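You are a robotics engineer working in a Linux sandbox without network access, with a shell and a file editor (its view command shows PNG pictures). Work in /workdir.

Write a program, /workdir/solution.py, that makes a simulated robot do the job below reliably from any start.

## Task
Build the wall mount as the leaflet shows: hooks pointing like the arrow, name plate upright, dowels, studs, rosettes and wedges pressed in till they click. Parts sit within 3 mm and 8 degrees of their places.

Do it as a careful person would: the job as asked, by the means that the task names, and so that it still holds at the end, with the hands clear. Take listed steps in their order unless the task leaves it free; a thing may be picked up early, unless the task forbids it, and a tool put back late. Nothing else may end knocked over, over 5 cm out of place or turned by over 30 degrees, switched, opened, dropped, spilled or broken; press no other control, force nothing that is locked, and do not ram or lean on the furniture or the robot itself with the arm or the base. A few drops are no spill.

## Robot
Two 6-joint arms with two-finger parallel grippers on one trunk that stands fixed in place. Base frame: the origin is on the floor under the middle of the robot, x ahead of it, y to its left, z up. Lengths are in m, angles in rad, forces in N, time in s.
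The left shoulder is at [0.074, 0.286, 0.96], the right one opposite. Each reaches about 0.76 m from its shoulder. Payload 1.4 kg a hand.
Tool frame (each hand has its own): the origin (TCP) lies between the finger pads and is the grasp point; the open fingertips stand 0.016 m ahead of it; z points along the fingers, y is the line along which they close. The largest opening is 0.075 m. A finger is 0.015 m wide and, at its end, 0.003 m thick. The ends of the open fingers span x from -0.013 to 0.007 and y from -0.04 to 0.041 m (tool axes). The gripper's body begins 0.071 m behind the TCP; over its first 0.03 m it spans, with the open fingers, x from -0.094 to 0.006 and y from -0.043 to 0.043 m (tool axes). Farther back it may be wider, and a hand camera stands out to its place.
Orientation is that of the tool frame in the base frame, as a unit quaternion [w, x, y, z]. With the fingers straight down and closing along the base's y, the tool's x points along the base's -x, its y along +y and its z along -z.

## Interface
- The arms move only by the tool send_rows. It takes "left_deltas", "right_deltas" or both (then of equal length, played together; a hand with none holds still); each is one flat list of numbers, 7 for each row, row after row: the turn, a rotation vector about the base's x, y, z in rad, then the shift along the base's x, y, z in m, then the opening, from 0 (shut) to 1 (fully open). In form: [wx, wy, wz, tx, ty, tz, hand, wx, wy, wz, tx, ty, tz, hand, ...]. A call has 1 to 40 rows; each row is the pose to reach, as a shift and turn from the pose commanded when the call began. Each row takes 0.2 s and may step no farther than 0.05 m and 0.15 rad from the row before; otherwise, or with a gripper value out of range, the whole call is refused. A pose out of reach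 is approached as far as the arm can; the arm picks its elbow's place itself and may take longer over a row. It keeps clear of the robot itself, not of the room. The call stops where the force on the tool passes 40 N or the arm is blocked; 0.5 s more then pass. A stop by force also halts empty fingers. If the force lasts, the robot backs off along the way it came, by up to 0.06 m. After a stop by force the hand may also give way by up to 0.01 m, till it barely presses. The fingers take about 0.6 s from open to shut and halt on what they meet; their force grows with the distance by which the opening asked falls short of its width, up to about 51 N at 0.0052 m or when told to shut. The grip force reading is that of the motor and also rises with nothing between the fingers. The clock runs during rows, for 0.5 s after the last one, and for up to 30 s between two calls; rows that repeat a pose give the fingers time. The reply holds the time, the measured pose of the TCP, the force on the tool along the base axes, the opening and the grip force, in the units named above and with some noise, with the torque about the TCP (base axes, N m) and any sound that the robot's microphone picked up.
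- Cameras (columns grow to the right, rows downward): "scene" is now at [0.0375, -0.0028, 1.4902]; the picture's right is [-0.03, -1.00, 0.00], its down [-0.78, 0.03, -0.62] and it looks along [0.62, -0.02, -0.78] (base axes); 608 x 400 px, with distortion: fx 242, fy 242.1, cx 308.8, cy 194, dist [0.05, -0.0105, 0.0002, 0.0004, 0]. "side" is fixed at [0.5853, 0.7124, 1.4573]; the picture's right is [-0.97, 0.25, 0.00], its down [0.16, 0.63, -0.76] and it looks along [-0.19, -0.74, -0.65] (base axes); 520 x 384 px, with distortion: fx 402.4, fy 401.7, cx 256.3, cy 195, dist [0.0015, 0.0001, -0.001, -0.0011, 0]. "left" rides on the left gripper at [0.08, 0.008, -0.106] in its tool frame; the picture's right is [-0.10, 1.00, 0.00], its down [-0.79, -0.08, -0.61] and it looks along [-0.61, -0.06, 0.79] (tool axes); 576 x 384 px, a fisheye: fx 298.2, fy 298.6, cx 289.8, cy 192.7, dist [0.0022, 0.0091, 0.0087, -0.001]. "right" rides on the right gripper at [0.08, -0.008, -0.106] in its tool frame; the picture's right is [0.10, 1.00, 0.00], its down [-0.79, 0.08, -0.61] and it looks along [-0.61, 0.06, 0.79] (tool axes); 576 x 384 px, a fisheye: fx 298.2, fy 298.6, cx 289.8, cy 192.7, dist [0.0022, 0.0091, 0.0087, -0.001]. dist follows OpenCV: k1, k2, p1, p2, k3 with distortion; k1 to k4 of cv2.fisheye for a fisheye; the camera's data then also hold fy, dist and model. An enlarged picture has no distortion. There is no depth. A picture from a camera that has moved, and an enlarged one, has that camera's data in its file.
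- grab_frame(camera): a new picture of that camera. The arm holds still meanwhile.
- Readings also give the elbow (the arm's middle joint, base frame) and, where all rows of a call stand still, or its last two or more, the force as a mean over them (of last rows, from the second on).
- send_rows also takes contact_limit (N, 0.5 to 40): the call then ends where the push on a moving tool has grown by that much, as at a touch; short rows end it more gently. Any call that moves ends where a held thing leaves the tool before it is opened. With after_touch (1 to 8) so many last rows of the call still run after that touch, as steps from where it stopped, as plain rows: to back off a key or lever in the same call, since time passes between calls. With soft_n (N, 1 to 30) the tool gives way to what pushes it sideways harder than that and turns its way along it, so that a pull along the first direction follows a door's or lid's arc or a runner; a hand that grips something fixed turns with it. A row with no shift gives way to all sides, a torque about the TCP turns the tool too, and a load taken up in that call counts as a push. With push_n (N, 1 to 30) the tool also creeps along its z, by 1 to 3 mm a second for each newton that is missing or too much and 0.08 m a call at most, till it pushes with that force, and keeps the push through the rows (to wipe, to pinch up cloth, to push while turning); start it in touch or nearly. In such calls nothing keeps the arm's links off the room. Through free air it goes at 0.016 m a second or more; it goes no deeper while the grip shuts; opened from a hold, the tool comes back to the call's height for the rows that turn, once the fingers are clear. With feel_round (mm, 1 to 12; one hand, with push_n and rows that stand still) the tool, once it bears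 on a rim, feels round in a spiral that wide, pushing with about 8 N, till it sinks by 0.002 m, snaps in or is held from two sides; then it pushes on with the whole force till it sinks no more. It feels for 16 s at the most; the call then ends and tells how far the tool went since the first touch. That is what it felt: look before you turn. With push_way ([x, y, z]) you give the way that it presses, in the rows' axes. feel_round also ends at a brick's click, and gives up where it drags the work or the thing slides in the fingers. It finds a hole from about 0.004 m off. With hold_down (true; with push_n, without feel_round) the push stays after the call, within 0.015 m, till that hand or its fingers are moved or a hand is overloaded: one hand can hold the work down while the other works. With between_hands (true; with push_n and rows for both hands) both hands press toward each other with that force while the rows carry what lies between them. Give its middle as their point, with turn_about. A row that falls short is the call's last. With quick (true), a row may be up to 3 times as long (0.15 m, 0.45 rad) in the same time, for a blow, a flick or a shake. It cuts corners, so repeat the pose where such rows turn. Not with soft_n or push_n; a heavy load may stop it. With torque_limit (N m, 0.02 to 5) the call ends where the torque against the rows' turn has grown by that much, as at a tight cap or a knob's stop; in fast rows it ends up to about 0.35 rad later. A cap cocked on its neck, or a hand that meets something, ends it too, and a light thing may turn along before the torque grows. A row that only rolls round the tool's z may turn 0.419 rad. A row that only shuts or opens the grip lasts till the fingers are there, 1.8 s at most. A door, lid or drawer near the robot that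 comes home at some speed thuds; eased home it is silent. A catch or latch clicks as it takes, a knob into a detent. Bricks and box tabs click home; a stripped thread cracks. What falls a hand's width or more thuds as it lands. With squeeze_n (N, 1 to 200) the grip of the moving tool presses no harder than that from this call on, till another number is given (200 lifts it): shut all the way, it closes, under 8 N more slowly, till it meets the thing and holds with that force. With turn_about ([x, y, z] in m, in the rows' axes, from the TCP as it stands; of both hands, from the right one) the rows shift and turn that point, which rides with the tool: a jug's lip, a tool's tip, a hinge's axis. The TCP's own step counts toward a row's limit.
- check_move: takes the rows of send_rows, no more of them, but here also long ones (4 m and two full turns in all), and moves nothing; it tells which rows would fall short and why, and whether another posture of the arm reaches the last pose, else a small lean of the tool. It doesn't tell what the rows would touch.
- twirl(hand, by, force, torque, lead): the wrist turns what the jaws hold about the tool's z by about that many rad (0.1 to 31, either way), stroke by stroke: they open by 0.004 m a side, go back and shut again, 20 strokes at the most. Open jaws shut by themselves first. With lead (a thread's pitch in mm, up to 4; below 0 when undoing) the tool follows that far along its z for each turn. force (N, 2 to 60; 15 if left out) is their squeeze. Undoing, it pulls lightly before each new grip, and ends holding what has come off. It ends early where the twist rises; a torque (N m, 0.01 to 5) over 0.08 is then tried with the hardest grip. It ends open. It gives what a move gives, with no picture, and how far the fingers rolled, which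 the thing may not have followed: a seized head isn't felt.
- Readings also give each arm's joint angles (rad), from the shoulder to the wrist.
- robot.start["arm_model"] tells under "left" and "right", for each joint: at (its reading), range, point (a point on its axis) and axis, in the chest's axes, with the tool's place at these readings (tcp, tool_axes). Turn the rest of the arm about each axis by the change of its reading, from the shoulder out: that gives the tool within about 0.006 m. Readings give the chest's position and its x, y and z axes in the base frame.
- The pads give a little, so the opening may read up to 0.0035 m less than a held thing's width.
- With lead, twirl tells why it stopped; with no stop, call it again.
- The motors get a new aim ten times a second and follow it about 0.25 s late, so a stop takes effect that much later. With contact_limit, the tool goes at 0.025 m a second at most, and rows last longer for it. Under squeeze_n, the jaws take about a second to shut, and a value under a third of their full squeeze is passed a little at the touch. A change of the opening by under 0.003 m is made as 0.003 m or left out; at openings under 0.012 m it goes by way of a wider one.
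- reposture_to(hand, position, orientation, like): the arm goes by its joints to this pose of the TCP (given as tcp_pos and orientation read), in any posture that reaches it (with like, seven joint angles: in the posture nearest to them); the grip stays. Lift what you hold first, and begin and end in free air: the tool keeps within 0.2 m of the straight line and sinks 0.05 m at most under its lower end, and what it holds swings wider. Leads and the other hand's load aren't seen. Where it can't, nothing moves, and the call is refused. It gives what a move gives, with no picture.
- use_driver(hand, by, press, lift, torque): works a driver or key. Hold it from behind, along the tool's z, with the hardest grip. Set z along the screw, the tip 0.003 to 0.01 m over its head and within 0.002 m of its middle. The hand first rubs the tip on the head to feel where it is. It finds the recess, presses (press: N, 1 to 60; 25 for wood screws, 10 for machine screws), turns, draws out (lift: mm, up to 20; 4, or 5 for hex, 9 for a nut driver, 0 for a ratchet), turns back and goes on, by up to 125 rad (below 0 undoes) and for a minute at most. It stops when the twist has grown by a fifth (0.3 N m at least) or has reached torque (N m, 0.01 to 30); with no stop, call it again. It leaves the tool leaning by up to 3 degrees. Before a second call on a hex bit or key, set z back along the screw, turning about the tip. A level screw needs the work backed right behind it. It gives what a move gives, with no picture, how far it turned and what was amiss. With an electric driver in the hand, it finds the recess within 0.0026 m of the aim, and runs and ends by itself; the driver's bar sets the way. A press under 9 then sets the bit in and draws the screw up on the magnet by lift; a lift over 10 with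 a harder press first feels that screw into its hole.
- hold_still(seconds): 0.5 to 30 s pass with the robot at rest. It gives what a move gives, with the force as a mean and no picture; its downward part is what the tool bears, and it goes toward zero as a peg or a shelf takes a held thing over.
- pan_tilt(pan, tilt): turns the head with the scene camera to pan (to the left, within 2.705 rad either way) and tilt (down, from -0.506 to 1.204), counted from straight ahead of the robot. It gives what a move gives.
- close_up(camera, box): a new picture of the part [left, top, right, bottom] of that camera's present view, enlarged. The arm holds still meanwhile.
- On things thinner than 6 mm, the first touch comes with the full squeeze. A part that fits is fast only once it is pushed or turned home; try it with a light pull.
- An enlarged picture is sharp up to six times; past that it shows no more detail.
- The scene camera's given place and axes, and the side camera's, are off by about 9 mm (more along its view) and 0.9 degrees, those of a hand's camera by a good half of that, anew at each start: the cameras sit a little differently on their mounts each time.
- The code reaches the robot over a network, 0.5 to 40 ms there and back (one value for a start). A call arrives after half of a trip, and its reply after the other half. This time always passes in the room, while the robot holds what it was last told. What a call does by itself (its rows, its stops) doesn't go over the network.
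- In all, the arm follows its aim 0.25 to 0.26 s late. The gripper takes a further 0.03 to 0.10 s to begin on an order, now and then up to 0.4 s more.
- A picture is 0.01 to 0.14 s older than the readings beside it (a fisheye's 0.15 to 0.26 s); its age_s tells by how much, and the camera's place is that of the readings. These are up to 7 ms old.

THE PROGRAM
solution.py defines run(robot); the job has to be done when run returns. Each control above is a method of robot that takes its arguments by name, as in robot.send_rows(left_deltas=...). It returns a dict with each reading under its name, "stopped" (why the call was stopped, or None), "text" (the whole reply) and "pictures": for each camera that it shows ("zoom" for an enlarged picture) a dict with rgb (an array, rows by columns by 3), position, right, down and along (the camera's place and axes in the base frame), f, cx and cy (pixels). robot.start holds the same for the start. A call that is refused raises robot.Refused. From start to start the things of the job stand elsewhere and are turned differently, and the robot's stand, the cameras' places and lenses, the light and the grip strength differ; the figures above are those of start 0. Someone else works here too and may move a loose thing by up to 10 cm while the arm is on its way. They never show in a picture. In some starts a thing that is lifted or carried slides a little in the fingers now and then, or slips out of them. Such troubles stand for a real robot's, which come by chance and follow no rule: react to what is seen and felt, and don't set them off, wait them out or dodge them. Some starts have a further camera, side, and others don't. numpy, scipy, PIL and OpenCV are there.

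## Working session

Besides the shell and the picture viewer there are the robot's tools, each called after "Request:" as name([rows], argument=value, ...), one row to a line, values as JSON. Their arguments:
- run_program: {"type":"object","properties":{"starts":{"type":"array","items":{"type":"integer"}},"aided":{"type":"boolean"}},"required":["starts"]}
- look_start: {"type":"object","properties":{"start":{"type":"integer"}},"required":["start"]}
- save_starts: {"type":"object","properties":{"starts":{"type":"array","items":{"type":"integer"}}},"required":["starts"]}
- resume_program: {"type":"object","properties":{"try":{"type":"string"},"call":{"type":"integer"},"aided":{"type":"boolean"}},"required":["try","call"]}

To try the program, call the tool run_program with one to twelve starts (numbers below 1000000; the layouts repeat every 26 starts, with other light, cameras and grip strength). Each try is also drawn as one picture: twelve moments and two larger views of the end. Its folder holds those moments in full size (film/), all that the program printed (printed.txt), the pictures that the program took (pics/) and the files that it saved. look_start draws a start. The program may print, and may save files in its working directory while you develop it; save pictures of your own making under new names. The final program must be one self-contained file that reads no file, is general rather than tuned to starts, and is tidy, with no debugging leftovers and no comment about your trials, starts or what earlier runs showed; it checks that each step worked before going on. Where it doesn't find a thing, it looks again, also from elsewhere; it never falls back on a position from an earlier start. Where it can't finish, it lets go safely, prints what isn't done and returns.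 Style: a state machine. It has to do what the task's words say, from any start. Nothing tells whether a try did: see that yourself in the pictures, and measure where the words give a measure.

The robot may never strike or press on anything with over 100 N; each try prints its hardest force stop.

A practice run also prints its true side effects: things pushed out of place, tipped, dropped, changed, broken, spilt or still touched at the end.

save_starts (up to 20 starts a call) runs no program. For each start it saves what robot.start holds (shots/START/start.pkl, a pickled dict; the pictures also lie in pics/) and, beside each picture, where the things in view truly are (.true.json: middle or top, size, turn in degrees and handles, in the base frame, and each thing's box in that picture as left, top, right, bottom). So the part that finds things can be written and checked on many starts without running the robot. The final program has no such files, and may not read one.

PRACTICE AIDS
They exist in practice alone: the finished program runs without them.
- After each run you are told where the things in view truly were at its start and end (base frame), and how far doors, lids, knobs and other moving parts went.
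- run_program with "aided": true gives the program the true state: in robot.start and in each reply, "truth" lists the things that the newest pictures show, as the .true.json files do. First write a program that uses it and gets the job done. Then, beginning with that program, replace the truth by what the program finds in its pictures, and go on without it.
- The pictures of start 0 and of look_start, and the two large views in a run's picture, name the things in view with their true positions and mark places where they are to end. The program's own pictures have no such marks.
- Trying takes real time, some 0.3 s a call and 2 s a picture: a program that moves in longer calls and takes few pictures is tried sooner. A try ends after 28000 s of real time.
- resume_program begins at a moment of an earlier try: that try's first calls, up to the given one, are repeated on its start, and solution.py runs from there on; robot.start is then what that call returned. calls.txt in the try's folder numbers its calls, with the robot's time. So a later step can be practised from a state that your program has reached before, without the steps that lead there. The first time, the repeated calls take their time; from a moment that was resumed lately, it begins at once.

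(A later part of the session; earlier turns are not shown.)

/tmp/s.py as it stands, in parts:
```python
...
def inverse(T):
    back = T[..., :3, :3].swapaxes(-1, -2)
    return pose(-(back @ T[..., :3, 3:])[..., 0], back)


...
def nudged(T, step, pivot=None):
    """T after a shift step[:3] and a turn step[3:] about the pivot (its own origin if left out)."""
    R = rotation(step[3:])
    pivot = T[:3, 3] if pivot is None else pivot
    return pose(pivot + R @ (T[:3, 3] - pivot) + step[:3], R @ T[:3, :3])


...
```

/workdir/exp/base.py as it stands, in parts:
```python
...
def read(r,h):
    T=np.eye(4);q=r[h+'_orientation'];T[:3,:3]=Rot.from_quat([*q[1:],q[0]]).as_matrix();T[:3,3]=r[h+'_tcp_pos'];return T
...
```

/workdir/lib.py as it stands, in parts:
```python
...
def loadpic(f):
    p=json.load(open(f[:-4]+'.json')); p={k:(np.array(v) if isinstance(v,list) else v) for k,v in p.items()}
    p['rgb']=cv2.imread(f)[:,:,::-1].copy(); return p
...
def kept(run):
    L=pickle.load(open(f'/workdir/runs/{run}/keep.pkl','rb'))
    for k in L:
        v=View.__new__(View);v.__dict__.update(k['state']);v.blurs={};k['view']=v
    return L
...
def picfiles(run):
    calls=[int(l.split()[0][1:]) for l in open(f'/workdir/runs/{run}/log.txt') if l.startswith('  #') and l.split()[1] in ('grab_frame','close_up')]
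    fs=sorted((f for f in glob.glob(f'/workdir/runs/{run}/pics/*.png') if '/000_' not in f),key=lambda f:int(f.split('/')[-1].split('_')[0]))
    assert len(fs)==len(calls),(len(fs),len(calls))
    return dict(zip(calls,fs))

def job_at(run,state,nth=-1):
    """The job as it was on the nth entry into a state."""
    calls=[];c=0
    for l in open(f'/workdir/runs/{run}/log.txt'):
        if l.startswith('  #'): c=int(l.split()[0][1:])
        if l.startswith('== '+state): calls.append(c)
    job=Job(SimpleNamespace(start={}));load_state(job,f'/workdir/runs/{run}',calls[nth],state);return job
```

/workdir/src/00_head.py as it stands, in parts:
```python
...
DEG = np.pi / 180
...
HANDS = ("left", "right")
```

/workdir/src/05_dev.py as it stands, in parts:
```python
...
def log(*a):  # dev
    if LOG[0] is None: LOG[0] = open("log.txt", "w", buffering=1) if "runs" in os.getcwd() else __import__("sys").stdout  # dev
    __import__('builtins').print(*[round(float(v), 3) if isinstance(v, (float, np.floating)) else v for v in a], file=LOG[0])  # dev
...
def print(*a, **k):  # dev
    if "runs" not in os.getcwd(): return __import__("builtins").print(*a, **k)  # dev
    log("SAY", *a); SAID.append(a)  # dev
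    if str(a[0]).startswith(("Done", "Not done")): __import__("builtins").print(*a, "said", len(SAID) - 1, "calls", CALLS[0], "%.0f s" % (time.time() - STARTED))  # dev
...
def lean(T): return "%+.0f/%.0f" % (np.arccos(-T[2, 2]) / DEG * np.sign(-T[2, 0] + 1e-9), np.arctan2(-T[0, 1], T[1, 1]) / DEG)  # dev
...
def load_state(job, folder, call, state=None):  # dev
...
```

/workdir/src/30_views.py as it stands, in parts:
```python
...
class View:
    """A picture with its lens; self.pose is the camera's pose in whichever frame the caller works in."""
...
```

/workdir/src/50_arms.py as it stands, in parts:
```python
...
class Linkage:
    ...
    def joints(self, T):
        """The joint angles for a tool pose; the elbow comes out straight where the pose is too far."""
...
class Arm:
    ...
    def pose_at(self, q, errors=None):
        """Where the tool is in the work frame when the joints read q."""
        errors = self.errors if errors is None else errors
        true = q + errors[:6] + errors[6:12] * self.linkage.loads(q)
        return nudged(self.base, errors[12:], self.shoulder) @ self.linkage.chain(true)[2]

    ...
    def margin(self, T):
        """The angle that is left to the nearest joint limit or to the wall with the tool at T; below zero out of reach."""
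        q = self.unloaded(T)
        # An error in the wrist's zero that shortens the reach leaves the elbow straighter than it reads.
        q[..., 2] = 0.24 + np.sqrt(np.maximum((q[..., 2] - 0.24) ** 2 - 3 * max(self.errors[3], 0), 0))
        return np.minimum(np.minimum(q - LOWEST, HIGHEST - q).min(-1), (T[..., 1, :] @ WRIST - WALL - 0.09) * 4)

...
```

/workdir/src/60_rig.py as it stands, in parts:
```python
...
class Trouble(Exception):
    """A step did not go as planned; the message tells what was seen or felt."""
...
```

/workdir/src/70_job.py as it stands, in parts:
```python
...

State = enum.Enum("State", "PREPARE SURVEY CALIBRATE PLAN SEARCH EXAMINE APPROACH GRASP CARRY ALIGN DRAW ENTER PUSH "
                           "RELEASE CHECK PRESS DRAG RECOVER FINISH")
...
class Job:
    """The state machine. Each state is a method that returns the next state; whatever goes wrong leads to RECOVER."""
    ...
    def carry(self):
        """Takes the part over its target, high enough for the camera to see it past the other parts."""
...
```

```bash
cd /workdir && cat > exp/stuck.py <<'E'
from lib import *
job=job_at('021_start69','CARRY',-1) if 0 else None
calls=[530-2,531,533]
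for c in (529,531,533):
    job=Job(SimpleNamespace(start={}))
    try: load_state(job,'/workdir/runs/021_start69',c,'CARRY')
    except Exception as e: print(c,e); continue
    arm=job.arm
    print(c,'q',arm.q.round(2),'read',arm.read[:3,3].round(3), lean(arm.read),'margin',arm.margin(arm.tool), 'err',(arm.errors[:6]/DEG).round(1))
    class R:
        def send_rows(s,**k):
            rows=np.array(k['left_deltas']).reshape(-1,7)
            for r in rows[:40]:
                T=nudged(arm.commanded,np.r_[r[3:6],r[:3]]); print('   ',T[:3,3].round(3),arm.linkage.joints(T).round(2))
            raise Trouble('x')
    job.rig.robot=R()
    try: job.carry()
    except Trouble: pass
E
./py exp/stuck.py
```

```text
529 q [-0.85  1.17  0.98  1.28  1.33  0.56] read [0.369 0.561 0.768] -21/83 margin 0.3397808236700932 err [0.3 0.3 0.3 4.  0.2 1.5]
    [0.369 0.561 0.774] [-0.85  1.16  0.98  1.29  1.33  0.56]
    [0.369 0.561 0.782] [-0.85  1.15  0.97  1.31  1.33  0.56]
    [0.369 0.56  0.79 ] [-0.85  1.13  0.97  1.33  1.33  0.56]
    [0.361 0.554 0.806] [-0.86  1.05  1.06  1.32  1.33  0.56]
    [0.353 0.547 0.822] [-0.86  0.98  1.13  1.32  1.34  0.55]
    [0.345 0.54  0.838] [-0.86  0.91  1.19  1.33  1.34  0.55]
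    [0.337 0.534 0.854] [-0.87  0.85  1.25  1.34  1.34  0.55]
    [0.329 0.527 0.87 ] [-0.87  0.79  1.29  1.36  1.34  0.54]
    [0.321 0.52  0.886] [-0.88  0.72  1.33  1.38  1.34  0.54]
    [0.313 0.514 0.902] [-0.88  0.67  1.36  1.41  1.34  0.53]
    [0.305 0.507 0.919] [-0.89  0.61  1.39  1.44  1.34  0.53]
    [0.297 0.5   0.935] [-0.89  0.56  1.41  1.47  1.35  0.53]
    [0.289 0.493 0.951] [-0.9   0.51  1.42  1.51  1.35  0.52]
    [0.281 0.487 0.967] [-0.9   0.46  1.43  1.55  1.35  0.52]
    [0.286 0.481 0.957] [-0.89  0.44  1.5   1.48  1.32  0.53]
    [0.303 0.474 0.948] [-0.81  0.44  1.51  1.42  1.35  0.52]
    [0.32  0.466 0.94 ] [-0.74  0.44  1.51  1.36  1.38  0.51]
    [0.338 0.457 0.933] [-0.66  0.44  1.52  1.3   1.41  0.5 ]
    [0.357 0.445 0.926] [-0.58  0.44  1.53  1.23  1.44  0.49]
    [0.376 0.432 0.92 ] [-0.5   0.44  1.54  1.17  1.47  0.48]
    [0.394 0.418 0.915] [-0.43  0.44  1.54  1.11  1.5   0.47]
    [0.412 0.401 0.911] [-0.35  0.44  1.55  1.05  1.53  0.46]
    [0.43  0.381 0.908] [-0.27  0.44  1.56  0.99  1.56  0.45]
    [0.447 0.36  0.906] [-0.19  0.44  1.57  0.92  1.59  0.44]
    [0.462 0.337 0.905] [-0.12  0.44  1.58  0.86  1.62  0.43]
    [0.476 0.311 0.904] [-0.04  0.44  1.58  0.8   1.65  0.42]
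    [0.489 0.284 0.905] [0.04 0.44 1.59 0.74 1.68 0.41]
    [0.499 0.255 0.906] [0.12 0.44 1.6  0.68 1.71 0.4 ]
    [0.507 0.224 0.908] [0.2  0.44 1.61 0.61 1.74 0.4 ]
    [0.512 0.191 0.911] [0.27 0.44 1.61 0.55 1.77 0.39]
    [0.515 0.158 0.915] [0.35 0.44 1.62 0.49 1.8  0.38]
    [0.514 0.123 0.919] [0.43 0.44 1.63 0.43 1.83 0.37]
    [0.511 0.088 0.924] [0.51 0.44 1.64 0.36 1.86 0.36]
    [0.504 0.053 0.93 ] [0.58 0.44 1.65 0.3  1.89 0.35]
    [0.494 0.017 0.936] [0.66 0.44 1.65 0.24 1.92 0.34]
    [ 0.48  -0.017  0.943] [0.74 0.44 1.66 0.18 1.95 0.33]
    [ 0.463 -0.051  0.951] [0.82 0.44 1.67 0.12 1.98 0.32]
    [ 0.443 -0.084  0.959] [0.89 0.44 1.68 0.05 2.01 0.31]
    [ 0.42  -0.115  0.967] [ 0.97  0.44  1.68 -0.01  2.04  0.3 ]
    [ 0.394 -0.144  0.976] [ 1.05  0.44  1.69 -0.07  2.07  0.29]
531 q [-0.9   0.47  1.43  1.5   1.35  0.52] read [0.288 0.493 0.957] -20/83 margin 0.03705055073045305 err [0.3 0.3 0.3 4.  0.2 1.5]
    [0.288 0.493 0.965] [-0.9   0.47  1.41  1.53  1.35  0.52]
    [0.289 0.493 0.972] [-0.9   0.47  1.38  1.56  1.35  0.52]
    [0.289 0.493 0.979] [-0.9   0.47  1.36  1.59  1.35  0.52]
    [0.289 0.493 0.979] [-0.9   0.47  1.36  1.59  1.35  0.52]
    [0.289 0.493 0.979] [-0.9   0.47  1.36  1.59  1.35  0.52]
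    [0.312 0.479 0.952] [-0.83  0.48  1.44  1.46  1.32  0.6 ]
    [0.333 0.461 0.925] [-0.76  0.5   1.53  1.34  1.3   0.68]
    [0.351 0.439 0.899] [-0.69  0.51  1.61  1.22  1.28  0.77]
    [0.365 0.415 0.874] [-0.62  0.52  1.7   1.09  1.25  0.85]
    [0.375 0.389 0.851] [-0.55  0.54  1.79  0.97  1.23  0.93]
    [0.381 0.361 0.829] [-0.48  0.55  1.87  0.85  1.2   1.01]
    [0.383 0.333 0.809] [-0.41  0.57  1.96  0.73  1.18  1.09]
    [0.38  0.304 0.79 ] [-0.34  0.58  2.04  0.6   1.15  1.17]
    [0.38  0.304 0.79 ] [-0.34  0.58  2.04  0.6   1.15  1.17]
    [0.38  0.304 0.785] [-0.34  0.59  2.05  0.59  1.15  1.17]
    [0.38  0.304 0.785] [-0.34  0.59  2.05  0.59  1.15  1.17]
    [0.38  0.304 0.785] [-0.34  0.59  2.05  0.59  1.15  1.17]
533 q [-0.9   0.47  1.44  1.5   1.35  0.52] read [0.288 0.493 0.958] -20/84 margin 0.039398967850533095 err [0.3 0.3 0.3 4.  0.2 1.5]
    [0.288 0.493 0.965] [-0.9   0.47  1.41  1.53  1.35  0.52]
    [0.288 0.493 0.972] [-0.9   0.47  1.39  1.56  1.35  0.52]
    [0.288 0.493 0.98 ] [-0.9   0.46  1.36  1.58  1.35  0.52]
    [0.288 0.493 0.98 ] [-0.9   0.46  1.36  1.58  1.35  0.52]
    [0.288 0.493 0.98 ] [-0.9   0.46  1.36  1.58  1.35  0.52]
    [0.293 0.485 0.969] [-0.84  0.46  1.39  1.54  1.37  0.44]
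    [0.297 0.477 0.959] [-0.79  0.46  1.43  1.49  1.4   0.37]
    [0.302 0.469 0.949] [-0.74  0.46  1.46  1.45  1.42  0.29]
    [0.306 0.462 0.939] [-0.68  0.45  1.5   1.41  1.44  0.21]
    [0.31  0.454 0.929] [-0.63  0.45  1.53  1.36  1.47  0.13]
    [0.313 0.447 0.92 ] [-0.58  0.45  1.57  1.32  1.49  0.06]
    [0.317 0.44  0.911] [-0.53  0.44  1.6   1.27  1.52 -0.02]
    [0.321 0.433 0.902] [-0.47  0.44  1.64  1.23  1.54 -0.1 ]
    [0.325 0.426 0.893] [-0.42  0.44  1.67  1.18  1.56 -0.18]
    [0.329 0.418 0.885] [-0.37  0.44  1.71  1.14  1.59 -0.26]
    [0.333 0.411 0.877] [-0.31  0.43  1.74  1.1   1.61 -0.33]
    [0.338 0.403 0.87 ] [-0.26  0.43  1.78  1.05  1.64 -0.41]
    [0.342 0.395 0.863] [-0.21  0.43  1.81  1.01  1.66 -0.49]
    [0.346 0.387 0.856] [-0.15  0.43  1.85  0.96  1.68 -0.57]
    [0.35  0.379 0.85 ] [-0.1   0.42  1.88  0.92  1.71 -0.64]
    [0.354 0.369 0.844] [-0.05  0.42  1.92  0.87  1.73 -0.72]
    [0.357 0.36  0.838] [ 0.01  0.42  1.95  0.83  1.76 -0.8 ]
    [0.361 0.35  0.833] [ 0.06  0.41  1.99  0.79  1.78 -0.88]
    [0.364 0.34  0.828] [ 0.11  0.41  2.02  0.74  1.8  -0.96]
    [0.367 0.329 0.824] [ 0.16  0.41  2.06  0.7   1.83 -1.03]
    [0.369 0.318 0.82 ] [ 0.22  0.41  2.09  0.65  1.85 -1.11]
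    [0.371 0.306 0.816] [ 0.27  0.4   2.13  0.61  1.88 -1.19]
    [0.372 0.294 0.813] [ 0.32  0.4   2.16  0.56  1.9  -1.27]
    [0.372 0.281 0.81 ] [ 0.38  0.4   2.2   0.52  1.92 -1.34]
    [0.372 0.269 0.807] [ 0.43  0.39  2.23  0.48  1.95 -1.42]
    [0.371 0.256 0.805] [ 0.48  0.39  2.27  0.43  1.97 -1.5 ]
    [0.369 0.243 0.803] [ 0.54  0.39  2.3   0.39  2.   -1.58]
    [0.369 0.243 0.803] [ 0.54  0.39  2.3   0.39  2.   -1.58]
    [0.369 0.243 0.788] [ 0.54  0.44  2.31  0.32  2.   -1.58]
    [0.369 0.243 0.788] [ 0.54  0.44  2.31  0.32  2.   -1.58]
    [0.369 0.243 0.788] [ 0.54  0.44  2.31  0.32  2.   -1.58]
```

```bash
cd /workdir && awk '/== APPROACH hook 1028/,/== CARRY hook 1047/' runs/021_start69/log.txt | grep -v -E "lag|grab|close_up" | cut -c1-160; cat src/30_views.py
```

```text
== APPROACH hook 1028 s, cpu 98, 459 MB
  #516 t733 left 17  at [-102.8  510.3   83.1] F [-0.4, -2.1, 0.3] gap 54.0/0
look left False 191 0.771 [1.1 -0.5 -0.9 | 0.2 -0.1 -0.3]
refit hook [0.0 0.7 -0.2 | 0.3 -0.4 0.2] 0.723 at [-118.7  436.6   -1.4]
  #519 t736 left 7 {'contact_limit': 20} at [-105.6  508.8   37.8] F [-1.3, -2.0, -0.1] gap 54.0/0
look left False 150 0.811 [-0.8 -0.5 -0.0 | -0.1 0.2 0.1]
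refit hook [-0.1 -0.2 -0.2 | 0.2 -0.1 -0.0] 0.715 at [-118.9  436.4   -1.7]
== GRASP hook 1038 s, cpu 98, 459 MB
  #522 t739 left 10 {'contact_limit': 15} at [-106.6  497.7   12.3] F [-0.3, 0.2, -0.7] gap 54.0/0
look left False 132 0.633 [3.3 -3.1 -6.0 | 0.2 -0.8 0.5]
miss [2.3 -2.7 -5.9 | 0.0 -0.4 0.3]
  #524 t742 left 11 {'contact_limit': 15} at [-108.2  498.8   16.2] F [0.7, 1.3, -0.6] gap 54.0/0
look left False 135 0.68 [0.8 -1.4 -2.2 | -0.1 -0.6 0.2]
miss [1.6 -3.0 -4.2 | -0.2 -1.0 0.5]
  #526 t745 left 11 {'contact_limit': 15} at [-108.3  501.3   20.2] F [0.2, 1.2, 0.4] gap 54.0/0
look left False 135 0.704 [-0.0 -0.5 -1.2 | -0.1 -0.3 0.1]
miss [1.5 -0.9 -1.5 | -0.2 -0.9 0.1]
  #528 t746 left 2  at [-108.5  500.2   20.5] F [1.7, 1.5, -0.5] gap 38.9/57
== CARRY hook 1047 s, cpu 99, 459 MB
# ---------------------------------------------------------------- pictures

Outline = namedtuple("Outline", "points out contour bright")
LINEAR = (np.arange(256, dtype=np.float32) / 255) ** 2.2


class View:
    """A picture with its lens; self.pose is the camera's pose in whichever frame the caller works in."""

    def __init__(self, picture):
        self.rgb = picture["rgb"]
        self.size = np.array(self.rgb.shape[1::-1])
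        self.focal = np.array([picture["f"], picture.get("fy", picture["f"])])
        self.middle = np.array([picture["cx"], picture["cy"]]) - 0.5
        self.fisheye = picture.get("model") == "fisheye"
        self.bend = np.asarray(picture.get("dist", np.zeros(5)), float)
        axes = np.column_stack([picture[k] for k in ("right", "down", "along")])
        self.told = pose(picture["position"], Rotation.from_matrix(axes).as_matrix())
        self.pose = self.told.copy()
        self.blurs = {}
        self.faint = 0.15
        self.shot, self.picture = CALLS[0], {k: v for k, v in picture.items() if k != "rgb"}  # dev

    @property
    def eye(self):
        return self.pose[:3, 3]

    def project(self, points, camera=None):
        camera = self.pose if camera is None else camera
        v = (np.asarray(points) - camera[:3, 3]) @ camera[:3, :3]
        k = self.bend
        if self.fisheye:
            off = np.maximum(np.hypot(v[..., 0], v[..., 1]), 1e-12)
            angle = np.minimum(np.arctan2(off, v[..., 2]), 1.5)
            s = angle * angle
            flat = v[..., :2] * (angle * (1 + s * (k[0] + s * (k[1] + s * (k[2] + s * k[3])))) / off)[..., None]
        else:
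            flat = v[..., :2] / np.maximum(v[..., 2:], 1e-4)
            if k.any():
                s = np.minimum((flat * flat).sum(-1, keepdims=True), 3)
                flat = flat * (1 + s * (k[0] + s * k[1]))
        return flat * self.focal + self.middle

    def scale_at(self, point):
        """Pixels to the metre at a point's distance."""
        ray = point - self.eye
        return self.focal[0] / (np.linalg.norm(ray) if self.fisheye else ray @ self.pose[:3, 2])

    def holds(self, pixels, border=3):
        return ((pixels > border) & (pixels < self.size - 1 - border)).all(-1)

    def light(self):
        """The picture in linear light, brightened if it is dark."""
        light = LINEAR[self.rgb]
        return light / np.float32(np.clip(np.percentile(light[::5, ::5], 97) / 0.7, 0.25, 1))

    def blurred(self, sigma):
        if sigma not in self.blurs:
            self.blurs[sigma] = cv2.GaussianBlur(self.light, (0, 0), sigma)
        return self.blurs[sigma]


def sample(image, pixels):
    """The image at the given pixel places, interpolated."""
    flat = np.asarray(pixels, np.float32).reshape(-1, 2)
    padded = np.vstack([flat, np.zeros((-len(flat) % 256 + 256, 2), np.float32)]).reshape(-1, 256, 2)
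    values = cv2.remap(image, padded, None, cv2.INTER_LINEAR, borderMode=cv2.BORDER_REPLICATE)
    return values.reshape((-1,) + image.shape[2:])[:len(flat)].reshape(np.shape(pixels)[:-1] + image.shape[2:])


def painted(view, shape, T, canvas=None, value=1):
    """A picture that holds the value wherever the shape covers the view."""
    canvas = np.zeros(view.rgb.shape[:2], np.uint8) if canvas is None else canvas
    for solid in shape.solids:
        pixels = np.clip(view.project(apply(T, solid.corners)), -5000, 5000)
        cv2.fillConvexPoly(canvas, cv2.convexHull((pixels * 8).round().astype(np.int32)), value, shift=3)
    return canvas


def mosaic(views, xs, ys, grain=0.6 * MM):
    """Joins views that share one eye into a view straight down, over these ranges of the plane z = 0."""
    eye = views[0].eye
    x, y = np.meshgrid(np.arange(xs[1], xs[0], -grain), np.arange(ys[1], ys[0], -grain), indexing="ij")
    spots = np.stack([x, y, np.zeros_like(x)], -1)[::8, ::8]
    rgb, depth = np.zeros((len(spots) * 8 - 8, spots.shape[1] * 8 - 8, 3), np.uint8), 0
    grid = np.stack(np.meshgrid(np.arange(rgb.shape[1]), np.arange(rgb.shape[0])), -1).astype(np.float32) / 8
    for view in views:
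        pixels = cv2.remap(view.project(spots).astype(np.float32), grid, None, cv2.INTER_LINEAR)
        inside = np.minimum(pixels, view.size - 1 - pixels).min(-1) * view.focal[0] ** 3
        piece = cv2.remap(view.rgb, pixels, None, cv2.INTER_CUBIC)
        shared = (np.minimum(inside, depth) > 0)[::6, ::6]
        shared &= piece[::6, ::6, 1] > 10
        gain = np.median(rgb[::6, ::6][shared] / (piece[::6, ::6][shared] + 0.5), axis=0) if shared.any() else 1
        rgb[inside > depth] = np.minimum(piece[inside > depth] * gain, 255)
        depth = np.maximum(depth, inside)
    return View({"rgb": rgb, "f": eye[2] / grain, "cx": (ys[1] - eye[1]) / grain + 0.5,
                 "cy": (xs[1] - eye[0]) / grain + 0.5, "position": eye, "right": -EY, "down": -EX, "along": -EZ})


def outline(view, shape, T, others=(), grow=0.5 * MM):
    """The edges of a shape at pose T that the view shows past the other (shape, pose) pairs."""
    seen = shape.seen_from(apply(inverse(T), view.eye))
    points, out = apply(T, seen[:, :3]), seen[:, 3:6] @ T[:3, :3].T
    keep = view.holds(view.project(points))
    for other, place in others:
        back = inverse(place)
        keep[keep] = ~other.hides(apply(back, view.eye), apply(back, points[keep]), grow)
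    return Outline(points[keep], out[keep], seen[keep, 6] > 0, seen[keep, 7])


def share_shown(view, shape, T, others):
    """The share of a shape's edges that the view shows past the others."""
    return len(outline(view, shape, T, others).points) / len(shape.seen_from(apply(inverse(T), view.eye)))


class EdgeMatch:
    """For each point of an outline, the steps in the picture that lie across it within some pixels."""

    def __init__(self, view, line, reach):
        self.view, self.line, self.reach = view, line, reach
        self.pixels = view.project(line.points)
        rays = unit(line.points - view.eye)
        along = unit(view.project(line.points + np.cross(rays, line.out) * 1e-4) - self.pixels)
        across = np.c_[-along[:, 1], along[:, 0]]
        outward = view.project(line.points + line.out * 1e-4) - self.pixels
        self.across = across * np.where((across * outward).sum(1) < 0, -1, 1)[:, None]
        stride = max(1, round(reach / 8))
        count = int(np.ceil(reach / stride)) + 2
        offsets = np.arange(-count, count + 1) * stride
        places = (self.pixels[:, None, None] + self.across[:, None, None] * offsets[:, None, None]
                  + along[:, None, None] * np.array([-1.0, 0, 1])[:, None] * stride)
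        colours = sample(view.blurred(0.6 * stride), places).mean(2)
        slope = colours[:, 2:] - colours[:, :-2]
        size = np.linalg.norm(slope, axis=2)
        before, here, after = size[:, :-2], size[:, 1:-1], size[:, 2:]
        peak = (here > before) & (here >= after)
        peak &= line.bright[:, None] * slope[:, 1:-1, :2].sum(2) <= 0
        self.places = offsets[2:-2] + stride * np.where(
            peak, 0.5 * (before - after) / np.minimum(before - 2 * here + after, -1e-6), 0)
        contrast = here / (np.linalg.norm(colours[:, 2:-2], axis=2) + 0.02)
        self.strength = np.where(peak, contrast ** 2 / (contrast ** 2 + view.faint ** 2), 0)

    def offsets(self, pixels):
        return ((pixels - self.pixels) * self.across).sum(1)

    def nearest(self, offsets, spread):
        """The best step for each point that now lies at these offsets, and how much it counts."""
        weight = self.strength / (1 + ((self.places - offsets[:, None]) / (spread * self.reach)) ** 2) ** 2
        rows, best = np.arange(len(weight)), weight.argmax(1)
        return self.places[rows, best], weight[rows, best]


def fit_edges(matches, locate, prior, spreads, start=None):
    """Finds the parameters for which locate(match, parameters) puts the outlines on their steps.

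    prior holds the parameters' standard deviations; spreads are the tolerances of the rounds, as shares of
    the reach. Returns the parameters, their information and each point's support.
    """
    x = np.zeros(len(prior)) if start is None else start.copy()
    base = [m.offsets(locate(m, x)) for m in matches]
    slopes = np.vstack([np.column_stack([(m.offsets(locate(m, x + step)) - b) / step.sum()
                                         for step in np.diag(prior * 0.01)]) for m, b in zip(matches, base)])
    reaches = np.concatenate([np.full(len(m.pixels), m.reach) for m in matches])
    for spread in spreads:
        offsets = [m.offsets(locate(m, x)) for m in matches]
        aims, weights = map(np.concatenate, zip(*[m.nearest(o, spread) for m, o in zip(matches, offsets)]))
        trust = weights / (spread * reaches) ** 2
        information = slopes.T @ (slopes * trust[:, None])
        pull = slopes.T @ (trust * (aims - np.concatenate(offsets)))
        x = x + np.linalg.solve(information + np.diag(prior ** -2.0), pull - x / prior ** 2)
    return x, information, weights


def locate_camera(views, shape, others=(), reaches=(8, 3), shift=0.02, turn=0.1):
    """Corrects the common pose of some views by a shape that stands at the origin."""
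    start = views[0].pose
    prior = np.repeat([shift, turn], 3)
    x = np.zeros(6)
    for reach in reaches:
        lines = [outline(view, shape, np.eye(4), others, 1.5 * MM) for view in views]
        if min(len(line.points) for line in lines) < 8:
            return np.zeros((6, 6)), np.zeros(1)
        matches = [EdgeMatch(view, line, reach) for view, line in zip(views, lines)]
        x, information, weights = fit_edges(
            matches, lambda m, step: m.view.project(m.line.points, nudged(start, step)), prior,
            np.geomspace(0.8, max(0.9 / reach, 0.25), 6), x)
        for view in views:
            view.pose = nudged(start, x)
    return information, weights


def fit_pose(views, shape, T, freedom, others=(), reaches=(4 * MM, 1.5 * MM), swell=1e-6):
    """Moves a shape onto its edges in the views. The rows of freedom are the shifts and turns that it is likely to need;
    swell is how much larger or smaller it may seem all round. Returns the pose and the edges' support."""
    x, weights = np.zeros(len(freedom) + 1), np.zeros(1)
    pivot = apply(T, shape.middle)

    def locate(match, step):
        points = apply(nudged(T, step[1:] @ freedom, pivot) @ back, match.line.points)
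        return match.view.project(points + match.line.out * match.line.contour[:, None] * step[0] * swell)

    for reach in reaches:
        now = nudged(T, x[1:] @ freedom, pivot)
        pixels = [max(2.0, reach * view.scale_at(pivot)) for view in views]
        lines = [outline(view, shape, now, others) for view in views]
        matches = [EdgeMatch(view, line, p) for view, line, p in zip(views, lines, pixels) if len(line.points) >= 8]
        if not matches:
            return T, np.zeros(1)
        back = inverse(now)
        x, _, weights = fit_edges(matches, locate, np.ones(len(x)), np.geomspace(0.8, 0.35, 5), x)
    return nudged(T, x[1:] @ freedom, pivot), weights


def search(score, spread, rounds=8, count=150):
    """The parameters with the best score, by drawing samples and narrowing in on the best of them."""
    random = np.random.default_rng(0)
    mean, covariance = np.zeros(len(spread)), np.diag(spread ** 2)
    for _ in range(rounds):
        tries = random.multivariate_normal(mean, covariance, count, method="cholesky")
        scores = np.array([score(x) - 0.01 * ((x / spread) ** 2).sum() for x in tries])
        best = tries[np.argsort(-scores)[:count // 8]]
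        mean, covariance = best.mean(0), 0.7 * np.cov(best.T) + 0.15 * covariance
    return mean, score(mean)
```

```bash
cd /workdir && cat src/40_tray.py src/20_shapes.py
```

```text
# ---------------------------------------------------------------- the tray
# The work frame lies on the mat under the middle of the board, with x along the arrow.

TABLE = -11 * MM
BOARD = 19 * MM
MAT = (-0.2, 0.12, 0.42)
TABLE_TOP = (-0.24, 0.3, 0.61)
WALL = -0.635
ARROW = np.array([(52, -22.7), (84.6, 0), (52, 22.7)]) * MM
DOWEL_HOLES = [(x, y) for x in (0.079, -0.079) for y in (0.075, -0.075)]
STUD_HOLES = [(0, 0.031), (0, -0.031)]
ROSETTE_HOLES = [(0, 0.135), (0, -0.135)]
HOOK_FRAMES = [(x, y) for x in (0.015, -0.115) for y in (0.315, 0.38)]
DOWEL_RACK = [(-0.145 + 0.07 * k, -0.312) for k in range(4)]
WEDGE_RACK = [(-0.145 + 0.07 * k, -0.378) for k in range(4)]
STUD_HOLDERS = [(-0.158, 0.09), (-0.158, -0.09)]
ROSETTE_HOLDERS = [(-0.158, 0.155), (-0.158, -0.155)]


def make_tray():
    tray = Shape(4 * MM)

    def block(x, y, length, width, height, T=np.eye(4)):
        tray.add_prism(rectangle(x, y, length * MM, width * MM), 0, height * MM, T, top_only=True, bright=1)

    tray.add_prism(rectangle((MAT[0] + MAT[1]) / 2, 0, MAT[1] - MAT[0], 2 * MAT[2]), TABLE, 0, top_only=True)
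    corners = np.array([(-95, -150), (0, -190), (95, -150), (95, 150), (0, 190), (-95, 150)]) * MM
    tray.add_prism(corners, 0, BOARD, top_only=True, bright=1)
    tray.add_rim(ARROW, BOARD)
    for a, b in zip(corners, np.roll(corners, -1, 0)):
        edge = flat_pose(*(a + b) / 2, 0, np.arctan2(*(b - a)[::-1]))
        block(0, -5.7 * MM, 79.2 if a[0] == b[0] else 35, 9.2, 7.6, edge)
    for places, diameter in ((DOWEL_HOLES + ROSETTE_HOLES, 12.65), (STUD_HOLES, 6.6)):
        for x, y in places:
            tray.add_hole(x, y, BOARD, diameter * MM)
    for places, side, height, diameter in ((ROSETTE_HOLDERS, 35.6, 13, 14.1), (STUD_HOLDERS, 23.6, 20, 8)):
        for x, y in places:
            block(x, y, side, side, height)
            tray.add_hole(x, y, height * MM, diameter * MM)
    for x, y in HOOK_FRAMES:
        tray.add_frame(rectangle(x, y, 41.6 * MM, 36.6 * MM), rectangle(x, y, 26.4 * MM, 21.5 * MM), 12 * MM)
    block(-0.04, DOWEL_RACK[0][1], 239.7, 29.7, 14)
    block(-0.04, WEDGE_RACK[0][1], 234.6, 35.3, 14)
    for x, y in DOWEL_RACK:
        tray.add_hole(x, y, 14 * MM, 13.85 * MM)
    tray.mouths += [box_corners(x + np.array([-4.4, 4.4]) * MM, y + np.array([-9.8, 9.8]) * MM, [14 * MM])
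                    for x, y in WEDGE_RACK]
    return tray


TRAY = make_tray()
LEAFLET = Shape(10 * MM)
LEAFLET.add_prism([(-0.008, 0), (0.2, 0), (0.142, 0.28)], -0.22, 0.22, pose(R=rotation(EX * np.pi / 2)))


def tray_likeness(view, others=()):
    """A function that tells for a camera pose how well wood and mat lie where the picture has them."""
    spots = np.stack(np.meshgrid(np.arange(MAT[0] + 0.005, MAT[1], 0.008),
                                 np.arange(0.005 - MAT[2], MAT[2], 0.008), [0.5 * MM]), -1).reshape(-1, 3)
    spots = spots[view.holds(view.project(spots), 15)]
    for shape, T in others:
        spots = spots[~shape.hides(apply(inverse(T), view.eye), apply(inverse(T), spots), 6 * MM)]
    wood = TRAY.hides(view.eye, spots, 0)
    weights = np.where(wood, 1 / max(wood.sum(), 1), -1 / max((~wood).sum(), 1))
    red, _, blue = np.moveaxis(view.blurred(1.5) ** (1 / 2.2), 2, 0)
    warmth = cv2.GaussianBlur(np.tanh(((red - blue) / (red + blue + 0.08) + 0.12) * 8), (0, 0), 2)
    return lambda camera: sample(warmth, view.project(spots, camera)) @ weights


def find_leaflet(view):
    """The pose of the leaflet's stand behind the mat, by its white border against the table."""
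    along, up = np.linspace(-0.19, 0.19, 20), np.linspace(0.02, 0.12, 6)
    border = np.vstack([np.c_[along * 0, along], np.c_[up, up * 0 + 0.205], np.c_[up, up * 0 - 0.205]])
    outward = np.repeat([(-1, 0), (0, 1), (0, -1)], (20, 6, 6), axis=0) * 7 * MM
    inside, outside = ((border + side * outward) @ [(0.47, 0, 0.88), (0, 1, 0)] for side in (-1, 1))
    light = np.log(view.blurred(0.7).sum(2) + 0.01)
    x, y, yaw = box_corners(np.arange(0.11, 0.32, 0.005), np.arange(-0.25, 0.25, 0.007), np.arange(-24, 25, 2) * DEG).T
    poses = pose(np.c_[x, y, x * 0 + TABLE], rotation(np.outer(yaw, EZ)))
    steps = (sample(light, view.project(apply(some, inside))) - sample(light, view.project(apply(some, outside)))
             for some in np.array_split(poses, 20))
    return poses[np.concatenate([np.tanh(step * 4).mean(1) for step in steps]).argmax()]
# ---------------------------------------------------------------- shapes

class Solid:
    """A convex piece, for lines of sight and for collisions."""

    def __init__(self, corners):
        hull = ConvexHull(corners)
        self.corners = np.asarray(corners)[hull.vertices]
        self.planes = np.unique(hull.equations.round(6), axis=0)
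        self.centre = (self.corners.min(0) + self.corners.max(0)) / 2
        self.radius = np.linalg.norm(self.corners - self.centre, axis=1).max()

    def skin(self, spacing):
        """Points that cover the surface."""
        seams, faces = [], []
        for a, b, c in self.corners[ConvexHull(self.corners).simplices]:
            count = int(np.linalg.norm([a - b, b - c, c - a], axis=1).max() / spacing * 2) + 1
            u, v = np.triu_indices(count + 1)
            points = a + np.outer(u / count, b - a) + np.outer(1 - v / count, c - a)
            seams.append(points[(u == 0) | (v == count) | (u == v)])
            faces.append(points)
        points = np.vstack([self.corners, *seams, *faces])
        return points[np.unique((points / spacing).round(), axis=0, return_index=True)[1]]

    def covers(self, points, inset):
        """Whether any of the points lies over or under this upright piece, that far in from its sides."""
        sides = self.planes[np.abs(self.planes[:, 2]) < 0.5]
        return (points @ sides[:, :3].T + sides[:, 3] < -inset).all(1).any()

    def hides(self, eye, points, grow):
        """Which of the points lie behind this piece, seen from the eye."""
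        rays = points - eye
        share = np.clip(rays @ (self.centre - eye) / (rays * rays).sum(1), 0, 1)
        near = np.linalg.norm(eye + share[:, None] * rays - self.centre, axis=1) < self.radius + 2 * max(grow, 0)
        hidden = np.zeros(len(points), bool)
        if near.any():
            outside = self.planes[:, :3] @ eye + self.planes[:, 3] - grow
            rate = rays[near] @ self.planes[:, :3].T
            cut = -outside / np.where(np.abs(rate) < 1e-12, 1e-12, rate)
            enter = np.where(rate < 0, cut, 0).max(1, initial=0)
            leave = np.where(rate >= 0, cut, 1).min(1, initial=1)
            hidden[near] = enter < leave
        return hidden


class Shape:
    """A rigid thing: convex pieces, the mouths of its holes, points on its edges, and rings of its turned surfaces.

    An edge sample holds its place, its direction, the normals of the two faces that meet there,
    whether it shows only as a contour, and whether the first face is known to be the brighter.
    All edges are rounded with one radius.
    """

    def __init__(self, spacing, rounding=0.0):
        self.spacing, self.rounding = spacing, rounding
        self.solids = []
        self.mouths = []
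        self.edges = np.zeros((0, 14))
        self.rings = np.zeros((0, 4))

    def corners(self):
        return np.vstack([solid.corners for solid in self.solids])

    def middle(self):
        return (self.corners.min(0) + self.corners.max(0)) / 2

    def size(self):
        return np.linalg.norm(np.ptp(self.corners, axis=0))

    def skin(self):
        points = np.vstack([solid.skin(self.spacing + MM) for solid in self.solids])
        for mouth in self.mouths:
            points = points[~((points > mouth.min(0)) & (points < mouth.max(0)))[:, :2].all(1)]
        return np.vstack([points, self.edges[:, :3]]) if self.mouths else points

    def add_edge(self, a, b, first, second, smooth=False, bright=0):
        count = max(1, round(np.linalg.norm(b - a) / self.spacing + 0.01))
        points = a + (np.arange(count)[:, None] + 0.5) / count * (b - a)
        rest = np.r_[unit(b - a), first, second, smooth, bright]
        self.edges = np.vstack([self.edges, np.c_[points, np.tile(rest, (count, 1))]])

    def add_circle(self, centre, radius, first, second, smooth=False, bright=0):
        """A circular edge; the faces' normals are given as (radial, axial)."""
        count = max(12, round(2 * np.pi * radius / self.spacing))
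        angle = np.arange(count) * 2 * np.pi / count
        radial = np.c_[np.cos(angle), np.sin(angle), np.zeros(count)]
        ways = [np.cross(EZ, radial), radial * first[0] + EZ * first[1], radial * second[0] + EZ * second[1]]
        self.edges = np.vstack([self.edges, np.column_stack(
            [centre + radial * radius, *ways, np.full(count, smooth), np.full(count, bright)])])

    def add_hole(self, x, y, z, diameter):
        self.add_circle(np.array([x, y, z]), diameter / 2, (0, 1), (-1, 0), bright=1)
        self.mouths.append(drum(x, y, diameter / 2, [z]))

    def add_slot(self, corners, z):
        self.add_rim(corners, z, bright=0)
        self.mouths.append(np.c_[corners, np.full(len(corners), z)])

    def add_rim(self, corners, z, bright=1):
        """The border of a recess or a mark in a top face; corners run anticlockwise."""
        corners = np.c_[corners, np.full(len(corners), z)]
        for a, b in zip(corners, np.roll(corners, -1, 0)):
            self.add_edge(a, b, EZ, np.cross(EZ, unit(b - a)), bright=bright)

    def add_prism(self, corners, low, high, T=np.eye(4), pieces=None, top_only=False, bright=0):
        """An anticlockwise polygon raised from low to high; pieces lists its convex parts' corners."""
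        corners = np.asarray(corners, float)
        top, foot = (apply(T, np.c_[corners, np.full(len(corners), z)]) for z in (high, low))
        up = T[:3, 2]
        sides = np.cross(unit(np.roll(top, -1, 0) - top), up)
        for i, side in enumerate(sides):
            j = (i + 1) % len(corners)
            self.add_edge(top[i], top[j], up, side, bright=bright)
            if not top_only:
                self.add_edge(foot[i], foot[j], -up, side)
                self.add_edge(foot[j], top[j], side, sides[j], smooth=side @ sides[j] > 0.8)
        for piece in [range(len(corners))] if pieces is None else pieces:
            self.solids.append(Solid(np.vstack([top[list(piece)], foot[list(piece)]])))

    def add_frame(self, outer, inner, height):
        """Four walls between two rectangles."""
        self.add_prism(outer, 0, height, pieces=[], top_only=True, bright=1)
        self.add_rim(inner, height)
        for i in range(4):
            wall = (outer[i - 1], outer[i], inner[i], inner[i - 1])
            self.solids.append(Solid([(x, y, z) for x, y in wall for z in (0, height)]))

    def add_turned(self, profile, rounded=False):
        """A convex turned piece about z, by (radius, z) from the foot up. If rounded, only its ends have creases."""
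        profile = np.asarray(profile, float)
        steps = np.diff(profile, axis=0)
        normals = np.vstack([(0, -1), unit(np.c_[steps[:, 1], -steps[:, 0]]), (0, 1)])
        for (radius, z), below, above in zip(profile, normals, normals[1:]):
            if radius > 0:
                self.add_circle(EZ * z, radius, above, below, smooth=rounded and profile[0, 1] < z < profile[-1, 1])
        for start, step, normal in zip(profile, steps, normals[1:]):
            count = max(1, round(np.linalg.norm(step) / self.spacing))
            places = start + (np.arange(count)[:, None] + 0.5) / count * step
            self.rings = np.vstack([self.rings, np.c_[places, np.tile(normal, (count, 1))]])
        self.solids.append(Solid(np.vstack([drum(0, 0, radius, [z]) for radius, z in profile])))

    def hides(self, eye, points, grow):
        hidden = np.zeros(len(points), bool)
        for solid in self.solids:
            hidden |= solid.hides(eye, points, grow)
        return hidden

    def seen_from(self, eye):
        """The edges and contours that face the eye: places, outward directions, contour flags, brightness hints."""
        points, along, first, second = (self.edges[:, k:k + 3] for k in (0, 3, 6, 9))
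        rays = unit(eye - points)
        a, b = (first * rays).sum(1), (second * rays).sum(1)
        contour = a * b < 0
        shown = contour | ((self.edges[:, 12] == 0) & (a > 0) & (b > 0))
        shown &= np.abs((along * rays).sum(1)) < 0.95
        out = unit(np.cross(along, rays))
        away = np.where((contour & (self.edges[:, 13] == 0))[:, None], first + second, second - first * 1e-3)
        away = np.where(self.edges[:, 13:] != 0, second - (second * rays).sum(1, keepdims=True) * rays, away)
        out *= np.where((out * away).sum(1) < 0, -1, 1)[:, None]
        if self.rounding:
            inward = (first + second) / (1 + (first * second).sum(1, keepdims=True))
            points = points + self.rounding * (np.where(contour[:, None], out, unit(inward)) - inward)
        found = [np.c_[points, out, contour, self.edges[:, 13]][shown]]
        radius, z, radial, axial = self.rings.T
        cosine = (radial * radius + axial * (z - eye[2])) / (radial * np.hypot(eye[0], eye[1]) + 1e-12)
        has = np.abs(cosine) < 1
        for side in (-1, 1):
            angle = np.arctan2(eye[1], eye[0]) + side * np.arccos(cosine[has])
            way = np.c_[np.cos(angle), np.sin(angle), np.zeros(len(angle))]
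            found.append(np.c_[way * radius[has, None] + EZ * z[has, None],
                               way * radial[has, None] + EZ * axial[has, None],
                               np.ones(len(angle)), np.zeros(len(angle))])
        found = np.vstack(found)
        return found[~self.hides(eye, found[:, :3], -0.15 * MM - self.rounding / 2)]


def rectangle(x, y, length, width):
    return np.array([(-1, -1), (1, -1), (1, 1), (-1, 1)]) * (length / 2, width / 2) + (x, y)


def box_corners(x, y, z):
    return np.array(list(itertools.product(x, y, z)), float)


def drum(x, y, radius, heights):
    angles = np.arange(16) * np.pi / 8
    return np.array([(x + radius * np.cos(a), y + radius * np.sin(a), z) for a in angles for z in heights])
```

```bash
cd /workdir && cat > exp/lookstat.py <<'E'
import re,glob,sys,numpy as np
rows=[]
for d in sorted(sum((glob.glob(f'/workdir/runs/{r}_start*') for r in sys.argv[1].split(',')),[])):
    st='';c=0
    for n,l in enumerate(open(d+'/log.txt')):
        if l.startswith('=='): st=' '.join(l.split()[1:3])
        if l.startswith('  #'): c=int(l.split()[0][1:])
        m=re.match(r'look (\w+) (\w+) (\d+) ([\d.]+) \[(.*)\|(.*)\]',l)
        if m and not st.startswith('CALIB'):
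            rows.append((d.split('/')[-1],c,st,m[2],int(m[3]),float(m[4]),np.array(m[5].split(),float),np.array(m[6].split(),float)))
print(len(rows))
n=np.array([r[4] for r in rows]);w=np.array([r[5] for r in rows]);d=np.array([np.linalg.norm(r[6]) for r in rows]);a=np.array([np.linalg.norm(r[7]) for r in rows])
for lo,hi in((0,80),(80,150),(150,200),(200,300),(300,500),(500,5000)):
    k=(n>lo)&(n<=hi)
    if k.any(): print(lo,hi,k.sum(),'support',np.percentile(w[k],[5,50]).round(2),'shift',np.percentile(d[k],[50,90,99,100]).round(1),'turn',np.percentile(a[k],[50,90,99,100]).round(1))
for r,dd in zip(rows,d):
    if dd>3.5 or r[5]<0.55: print(*r)
E
python3 exp/lookstat.py 021 | cut -c1-150
```

```text
1596
0 80 10 support [0.2  0.58] shift [0.7 1.3 3.  3.2] turn [0.2 0.3 0.9 0.9]
80 150 31 support [0.55 0.78] shift [0.9 2.9 6.6 7.5] turn [0.2 0.6 1.  1. ]
150 200 100 support [0.43 0.79] shift [0.7 1.8 3.1 3.5] turn [0.1 0.4 0.6 1. ]
200 300 374 support [0.72 0.84] shift [0.7 2.1 3.1 3.3] turn [0.1 0.3 0.5 0.6]
300 500 826 support [0.7  0.83] shift [0.7 1.8 2.7 3.1] turn [0.1 0.3 0.5 0.7]
500 5000 255 support [0.67 0.82] shift [0.8 1.9 2.7 3.1] turn [0.2 0.3 0.5 0.6]
021_start63 368 ALIGN rosette False 190 0.516 [-0.8  0.9 -0.1] [ 0.1  0.  -0.3]
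021_start63 371 ALIGN rosette False 188 0.506 [ 0.4 -0.1  0.3] [-0.1 -0.   0.1]
021_start63 374 ENTER rosette False 172 0.521 [0.2 0.4 0.6] [ 0.   0.1 -0.1]
021_start63 377 ALIGN rosette False 188 0.529 [-0.4 -0.3 -0.8] [ 0.2  0.1 -0.2]
021_start63 380 ALIGN rosette False 189 0.505 [0.5 0.4 0.6] [-0.  -0.   0.1]
021_start63 383 ALIGN rosette False 186 0.494 [ 0.7 -0.3 -0.4] [-0.2 -0.   0.2]
021_start63 389 ALIGN rosette False 188 0.541 [-1.   0.1 -0.1] [ 0.1  0.1 -0.2]
021_start63 392 ALIGN rosette False 190 0.522 [0.2 0.4 0.4] [-0.  -0.1  0. ]
021_start63 395 ALIGN rosette False 185 0.491 [-0.1 -0.2  0. ] [ 0.   0.1 -0.1]
021_start63 398 ENTER rosette False 167 0.522 [2.1 0.3 0.6] [-0.4 -0.2  0.9]
021_start63 401 ALIGN rosette False 188 0.524 [-0.2 -0.4 -0.5] [0.1 0.1 0. ]
021_start63 404 ALIGN rosette False 185 0.484 [0.  0.5 0.4] [-0.1 -0.2  0.1]
021_start63 413 ALIGN rosette False 187 0.516 [0.  0.3 0.6] [-0.  -0.2 -0. ]
021_start63 416 ENTER rosette False 172 0.52 [0.7 0.8 0.6] [-0.1  0.2 -0.1]
021_start63 419 ALIGN rosette False 190 0.532 [ 0.1 -0.3 -0.5] [ 0.   0.2 -0. ]
021_start63 422 ALIGN rosette False 184 0.498 [-0.  -0.1  0.5] [ 0.  -0.1 -0. ]
021_start63 425 ALIGN rosette False 190 0.506 [0.2 0.3 0.1] [-0.1  0.  -0.1]
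021_start63 428 ALIGN rosette False 187 0.511 [-0.3  0.1  0. ] [-0.  -0.   0.2]
021_start63 431 ENTER rosette False 129 0.527 [ 4.1 -1.4 -0. ] [-0.2 -0.1  0.5]
021_start64 81 APPROACH dowel False 480 0.548 [ 0.  -0.3  0.1] [ 0.  -0.1  0.1]
021_start64 84 GRASP dowel False 348 0.547 [ 0.2 -1.7  0.1] [-0.1  0.  -0.3]
021_start64 86 GRASP dowel False 322 0.538 [ 0.1 -0.2 -0.2] [-0. -0. -0.]
021_start64 88 GRASP dowel False 344 0.54 [0.2 0.  0.2] [-0.  0.  0.]
021_start64 298 APPROACH plate False 288 0.531 [ 0.2  0.3 -0.3] [ 0.1 -0.1  0. ]
021_start64 301 GRASP plate False 184 0.478 [ 0.5 -0.7  0. ] [-0.1 -0.2 -0.3]
021_start64 303 GRASP plate False 131 0.466 [-0.5  0.  -0.2] [ 0.  -0.   0.2]
021_start64 310 ALIGN plate False 67 0.504 [-0.   0.4 -0.4] [-0.1  0.   0. ]
021_start64 313 ALIGN plate False 64 0.484 [ 0.1  0.6 -0.5] [-0.1  0.  -0.1]
021_start64 545 GRASP hook False 181 0.79 [ 2.8 -2.1 -0.4] [-0.1 -0.  -0.4]
021_start65 238 ALIGN dowel False 446 0.531 [-0.2 -0.  -0.2] [-0.   0.2  0. ]
021_start65 241 ALIGN dowel False 325 0.542 [-0.9 -0.7 -0. ] [-0.  -0.   0.1]
021_start65 244 ALIGN dowel False 322 0.523 [ 0.  -0.  -0.1] [-0.  -0.   0.1]
021_start65 247 ENTER dowel False 54 0.173 [1.1 0.3 0. ] [-0.1  0.   0.1]
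021_start65 651 ALIGN hook False 316 0.452 [-1.2  1.3 -0.8] [-0.1  0.2 -0.3]
021_start65 654 ALIGN hook False 169 0.328 [-0.3 -0.5 -0.2] [ 0.1 -0.5 -0. ]
021_start65 654 ALIGN hook True 168 0.333 [-0.6 -0.  -0.2] [ 0.1 -0.5 -0.3]
021_start65 657 ALIGN hook False 167 0.337 [-0.4 -0.9 -0.1] [ 0.2 -0.4 -0.1]
021_start65 657 ALIGN hook True 172 0.344 [-0.4  0.3 -0.2] [ 0.2 -0.4 -0. ]
021_start65 660 PUSH hook False 166 0.426 [ 0.4  2.  -0.7] [0.1 0.1 0.4]
021_start65 660 PUSH hook True 168 0.417 [ 0.2  2.  -0.6] [0.1 0.1 0.2]
021_start65 663 CHECK hook False 349 0.391 [-1.1 -0.2 -0.4] [0.1 0.1 0.1]
021_start65 663 CHECK hook True 349 0.391 [-1.1 -0.2 -0.4] [0.1 0.1 0.1]
021_start65 750 ALIGN hook False 570 0.526 [-0.1  0.9 -0. ] [-0.  0.  0.]
021_start65 753 ALIGN hook False 557 0.447 [ 0.4  0.5 -0. ] [ 0.1 -0.   0.2]
021_start65 753 ALIGN hook True 554 0.444 [ 0.4  0.6 -0. ] [ 0.1 -0.   0.2]
021_start65 756 PUSH hook False 553 0.416 [ 0.7  1.1 -0.5] [ 0.  -0.1  0.1]
021_start65 756 PUSH hook True 552 0.414 [ 0.6  1.2 -0.5] [ 0.  -0.1  0.1]
021_start65 759 CHECK hook False 619 0.511 [ 0.   0.6 -0.1] [0.1 0.1 0.3]
021_start68 390 GRASP rosette False 340 0.536 [ 1.4 -1.2 -0.5] [ 0.1 -0.1 -0.2]
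021_start68 392 GRASP rosette False 336 0.544 [ 0.4 -0.7  0.2] [-0.   0.1 -0.1]
021_start68 597 APPROACH rosette False 291 0.319 [0.5 0.5 0.2] [0.  0.1 0. ]
021_start68 597 APPROACH rosette True 299 0.318 [0.5 0.5 0.2] [0.  0.  0.1]
021_start68 600 GRASP rosette False 30 0.247 [0.3 0.4 0.4] [0.2 0.  0.1]
021_start68 602 GRASP rosette False 30 0.233 [ 0.5  0.5 -0. ] [0.1 0.1 0.2]
021_start68 630 APPROACH rosette False 281 0.538 [ 2.4 -0.7  0.1] [-0.1  0.1 -0. ]
021_start68 633 GRASP rosette False 190 0.493 [-1.1  0.2 -0.3] [-0.1 -0.1 -0.1]
021_start69 523 GRASP hook False 132 0.633 [ 3.3 -3.1 -6. ] [ 0.2 -0.8  0.5]
021_start70 609 PUSH hook False 300 0.434 [-0.5  0.3  0.2] [-0.   0.   0.3]
021_start70 609 PUSH hook True 301 0.434 [-0.4  0.3  0.2] [-0.   0.   0.3]
```

```bash
cd /workdir && cat > exp/lookbench.py <<'E'
"""Rebuilds the inputs of recorded looks."""
from lib import *
import re
def looks(run):
    """call -> (state line, log line)"""
    out={};c=0
    for l in open(f'/workdir/runs/{run}/log.txt'):
        if l.startswith('  #'): c=int(l.split()[0][1:])
        if l.startswith('look'): out.setdefault(c,l.strip())
    return out
def states_of(run):
    L=[];c=0
    for l in open(f'/workdir/runs/{run}/log.txt'):
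        if l.startswith('  #'): c=int(l.split()[0][1:])
        if l.startswith('== '): L.append((c,l.split()[1]))
    return L
def rebuild(run,call):
    c,s=[x for x in states_of(run) if x[0]<call][-1]
    job=Job(SimpleNamespace(start={}));load_state(job,f'/workdir/runs/{run}',c,s)
    view=View(loadpic(picfiles(run)[call]))
    return job,view
def model_pose(job,view,hand):
    arm=job.rig.arms[HANDS.index(hand)]
    told=NOM[hand]
    read=view.told@inverse(told); q=arm.linkage.joints(read)
    return arm,arm.pose_at(q),read
def nominal(run):
    global NOM
    NOM={}
    for h in HANDS:
        job=job_at(run,'CALIBRATE',0); v=View(loadpic(glob.glob(f'/workdir/runs/{run}/pics/000_{h}.png')[0])) if 0 else None
E
ls runs/021_start69/pics | head -8; cat runs/021_start69/pics/$(ls runs/021_start69/pics | grep left.json | head -1); cat exp/raw.py
```

```text
000_left.json
000_left.png
000_right.json
000_right.png
000_scene.json
000_scene.png
000_side.json
000_side.png
{"position": [0.2082, 0.1785, 1.1083], "right": [0.0993, 0.9951, -0.0051], "down": [0.783, -0.075, 0.6175], "along": [0.6141, -0.0653, -0.7865], "f": 298.2, "cx": 289.8, "cy": 192.7, "fy": 298.6, "dist": [0.0022, 0.0091, 0.0087, -0.001], "model": "fisheye", "age_s": 0.155}# raw.py run cols scale call[:x0,y0,x1,y1] ...
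from lib import *
run=sys.argv[1];P=picfiles(run);ims=[];S=float(sys.argv[3])
for a in sys.argv[4:]:
    c,*box=a.split(':');im=cv2.imread(P[int(c)])[:,:,::-1]
    if box: x0,y0,x1,y1=map(int,box[0].split(','));im=im[y0:y1,x0:x1]
    k=S/im.shape[1];im=cv2.resize((255*(im/255.)**.75).astype('u1'),None,fx=k,fy=k,interpolation=cv2.INTER_CUBIC);cv2.putText(im,c,(3,14),0,.5,(255,0,0),1);ims.append(im)
show(ims,cols=int(sys.argv[2]))
```

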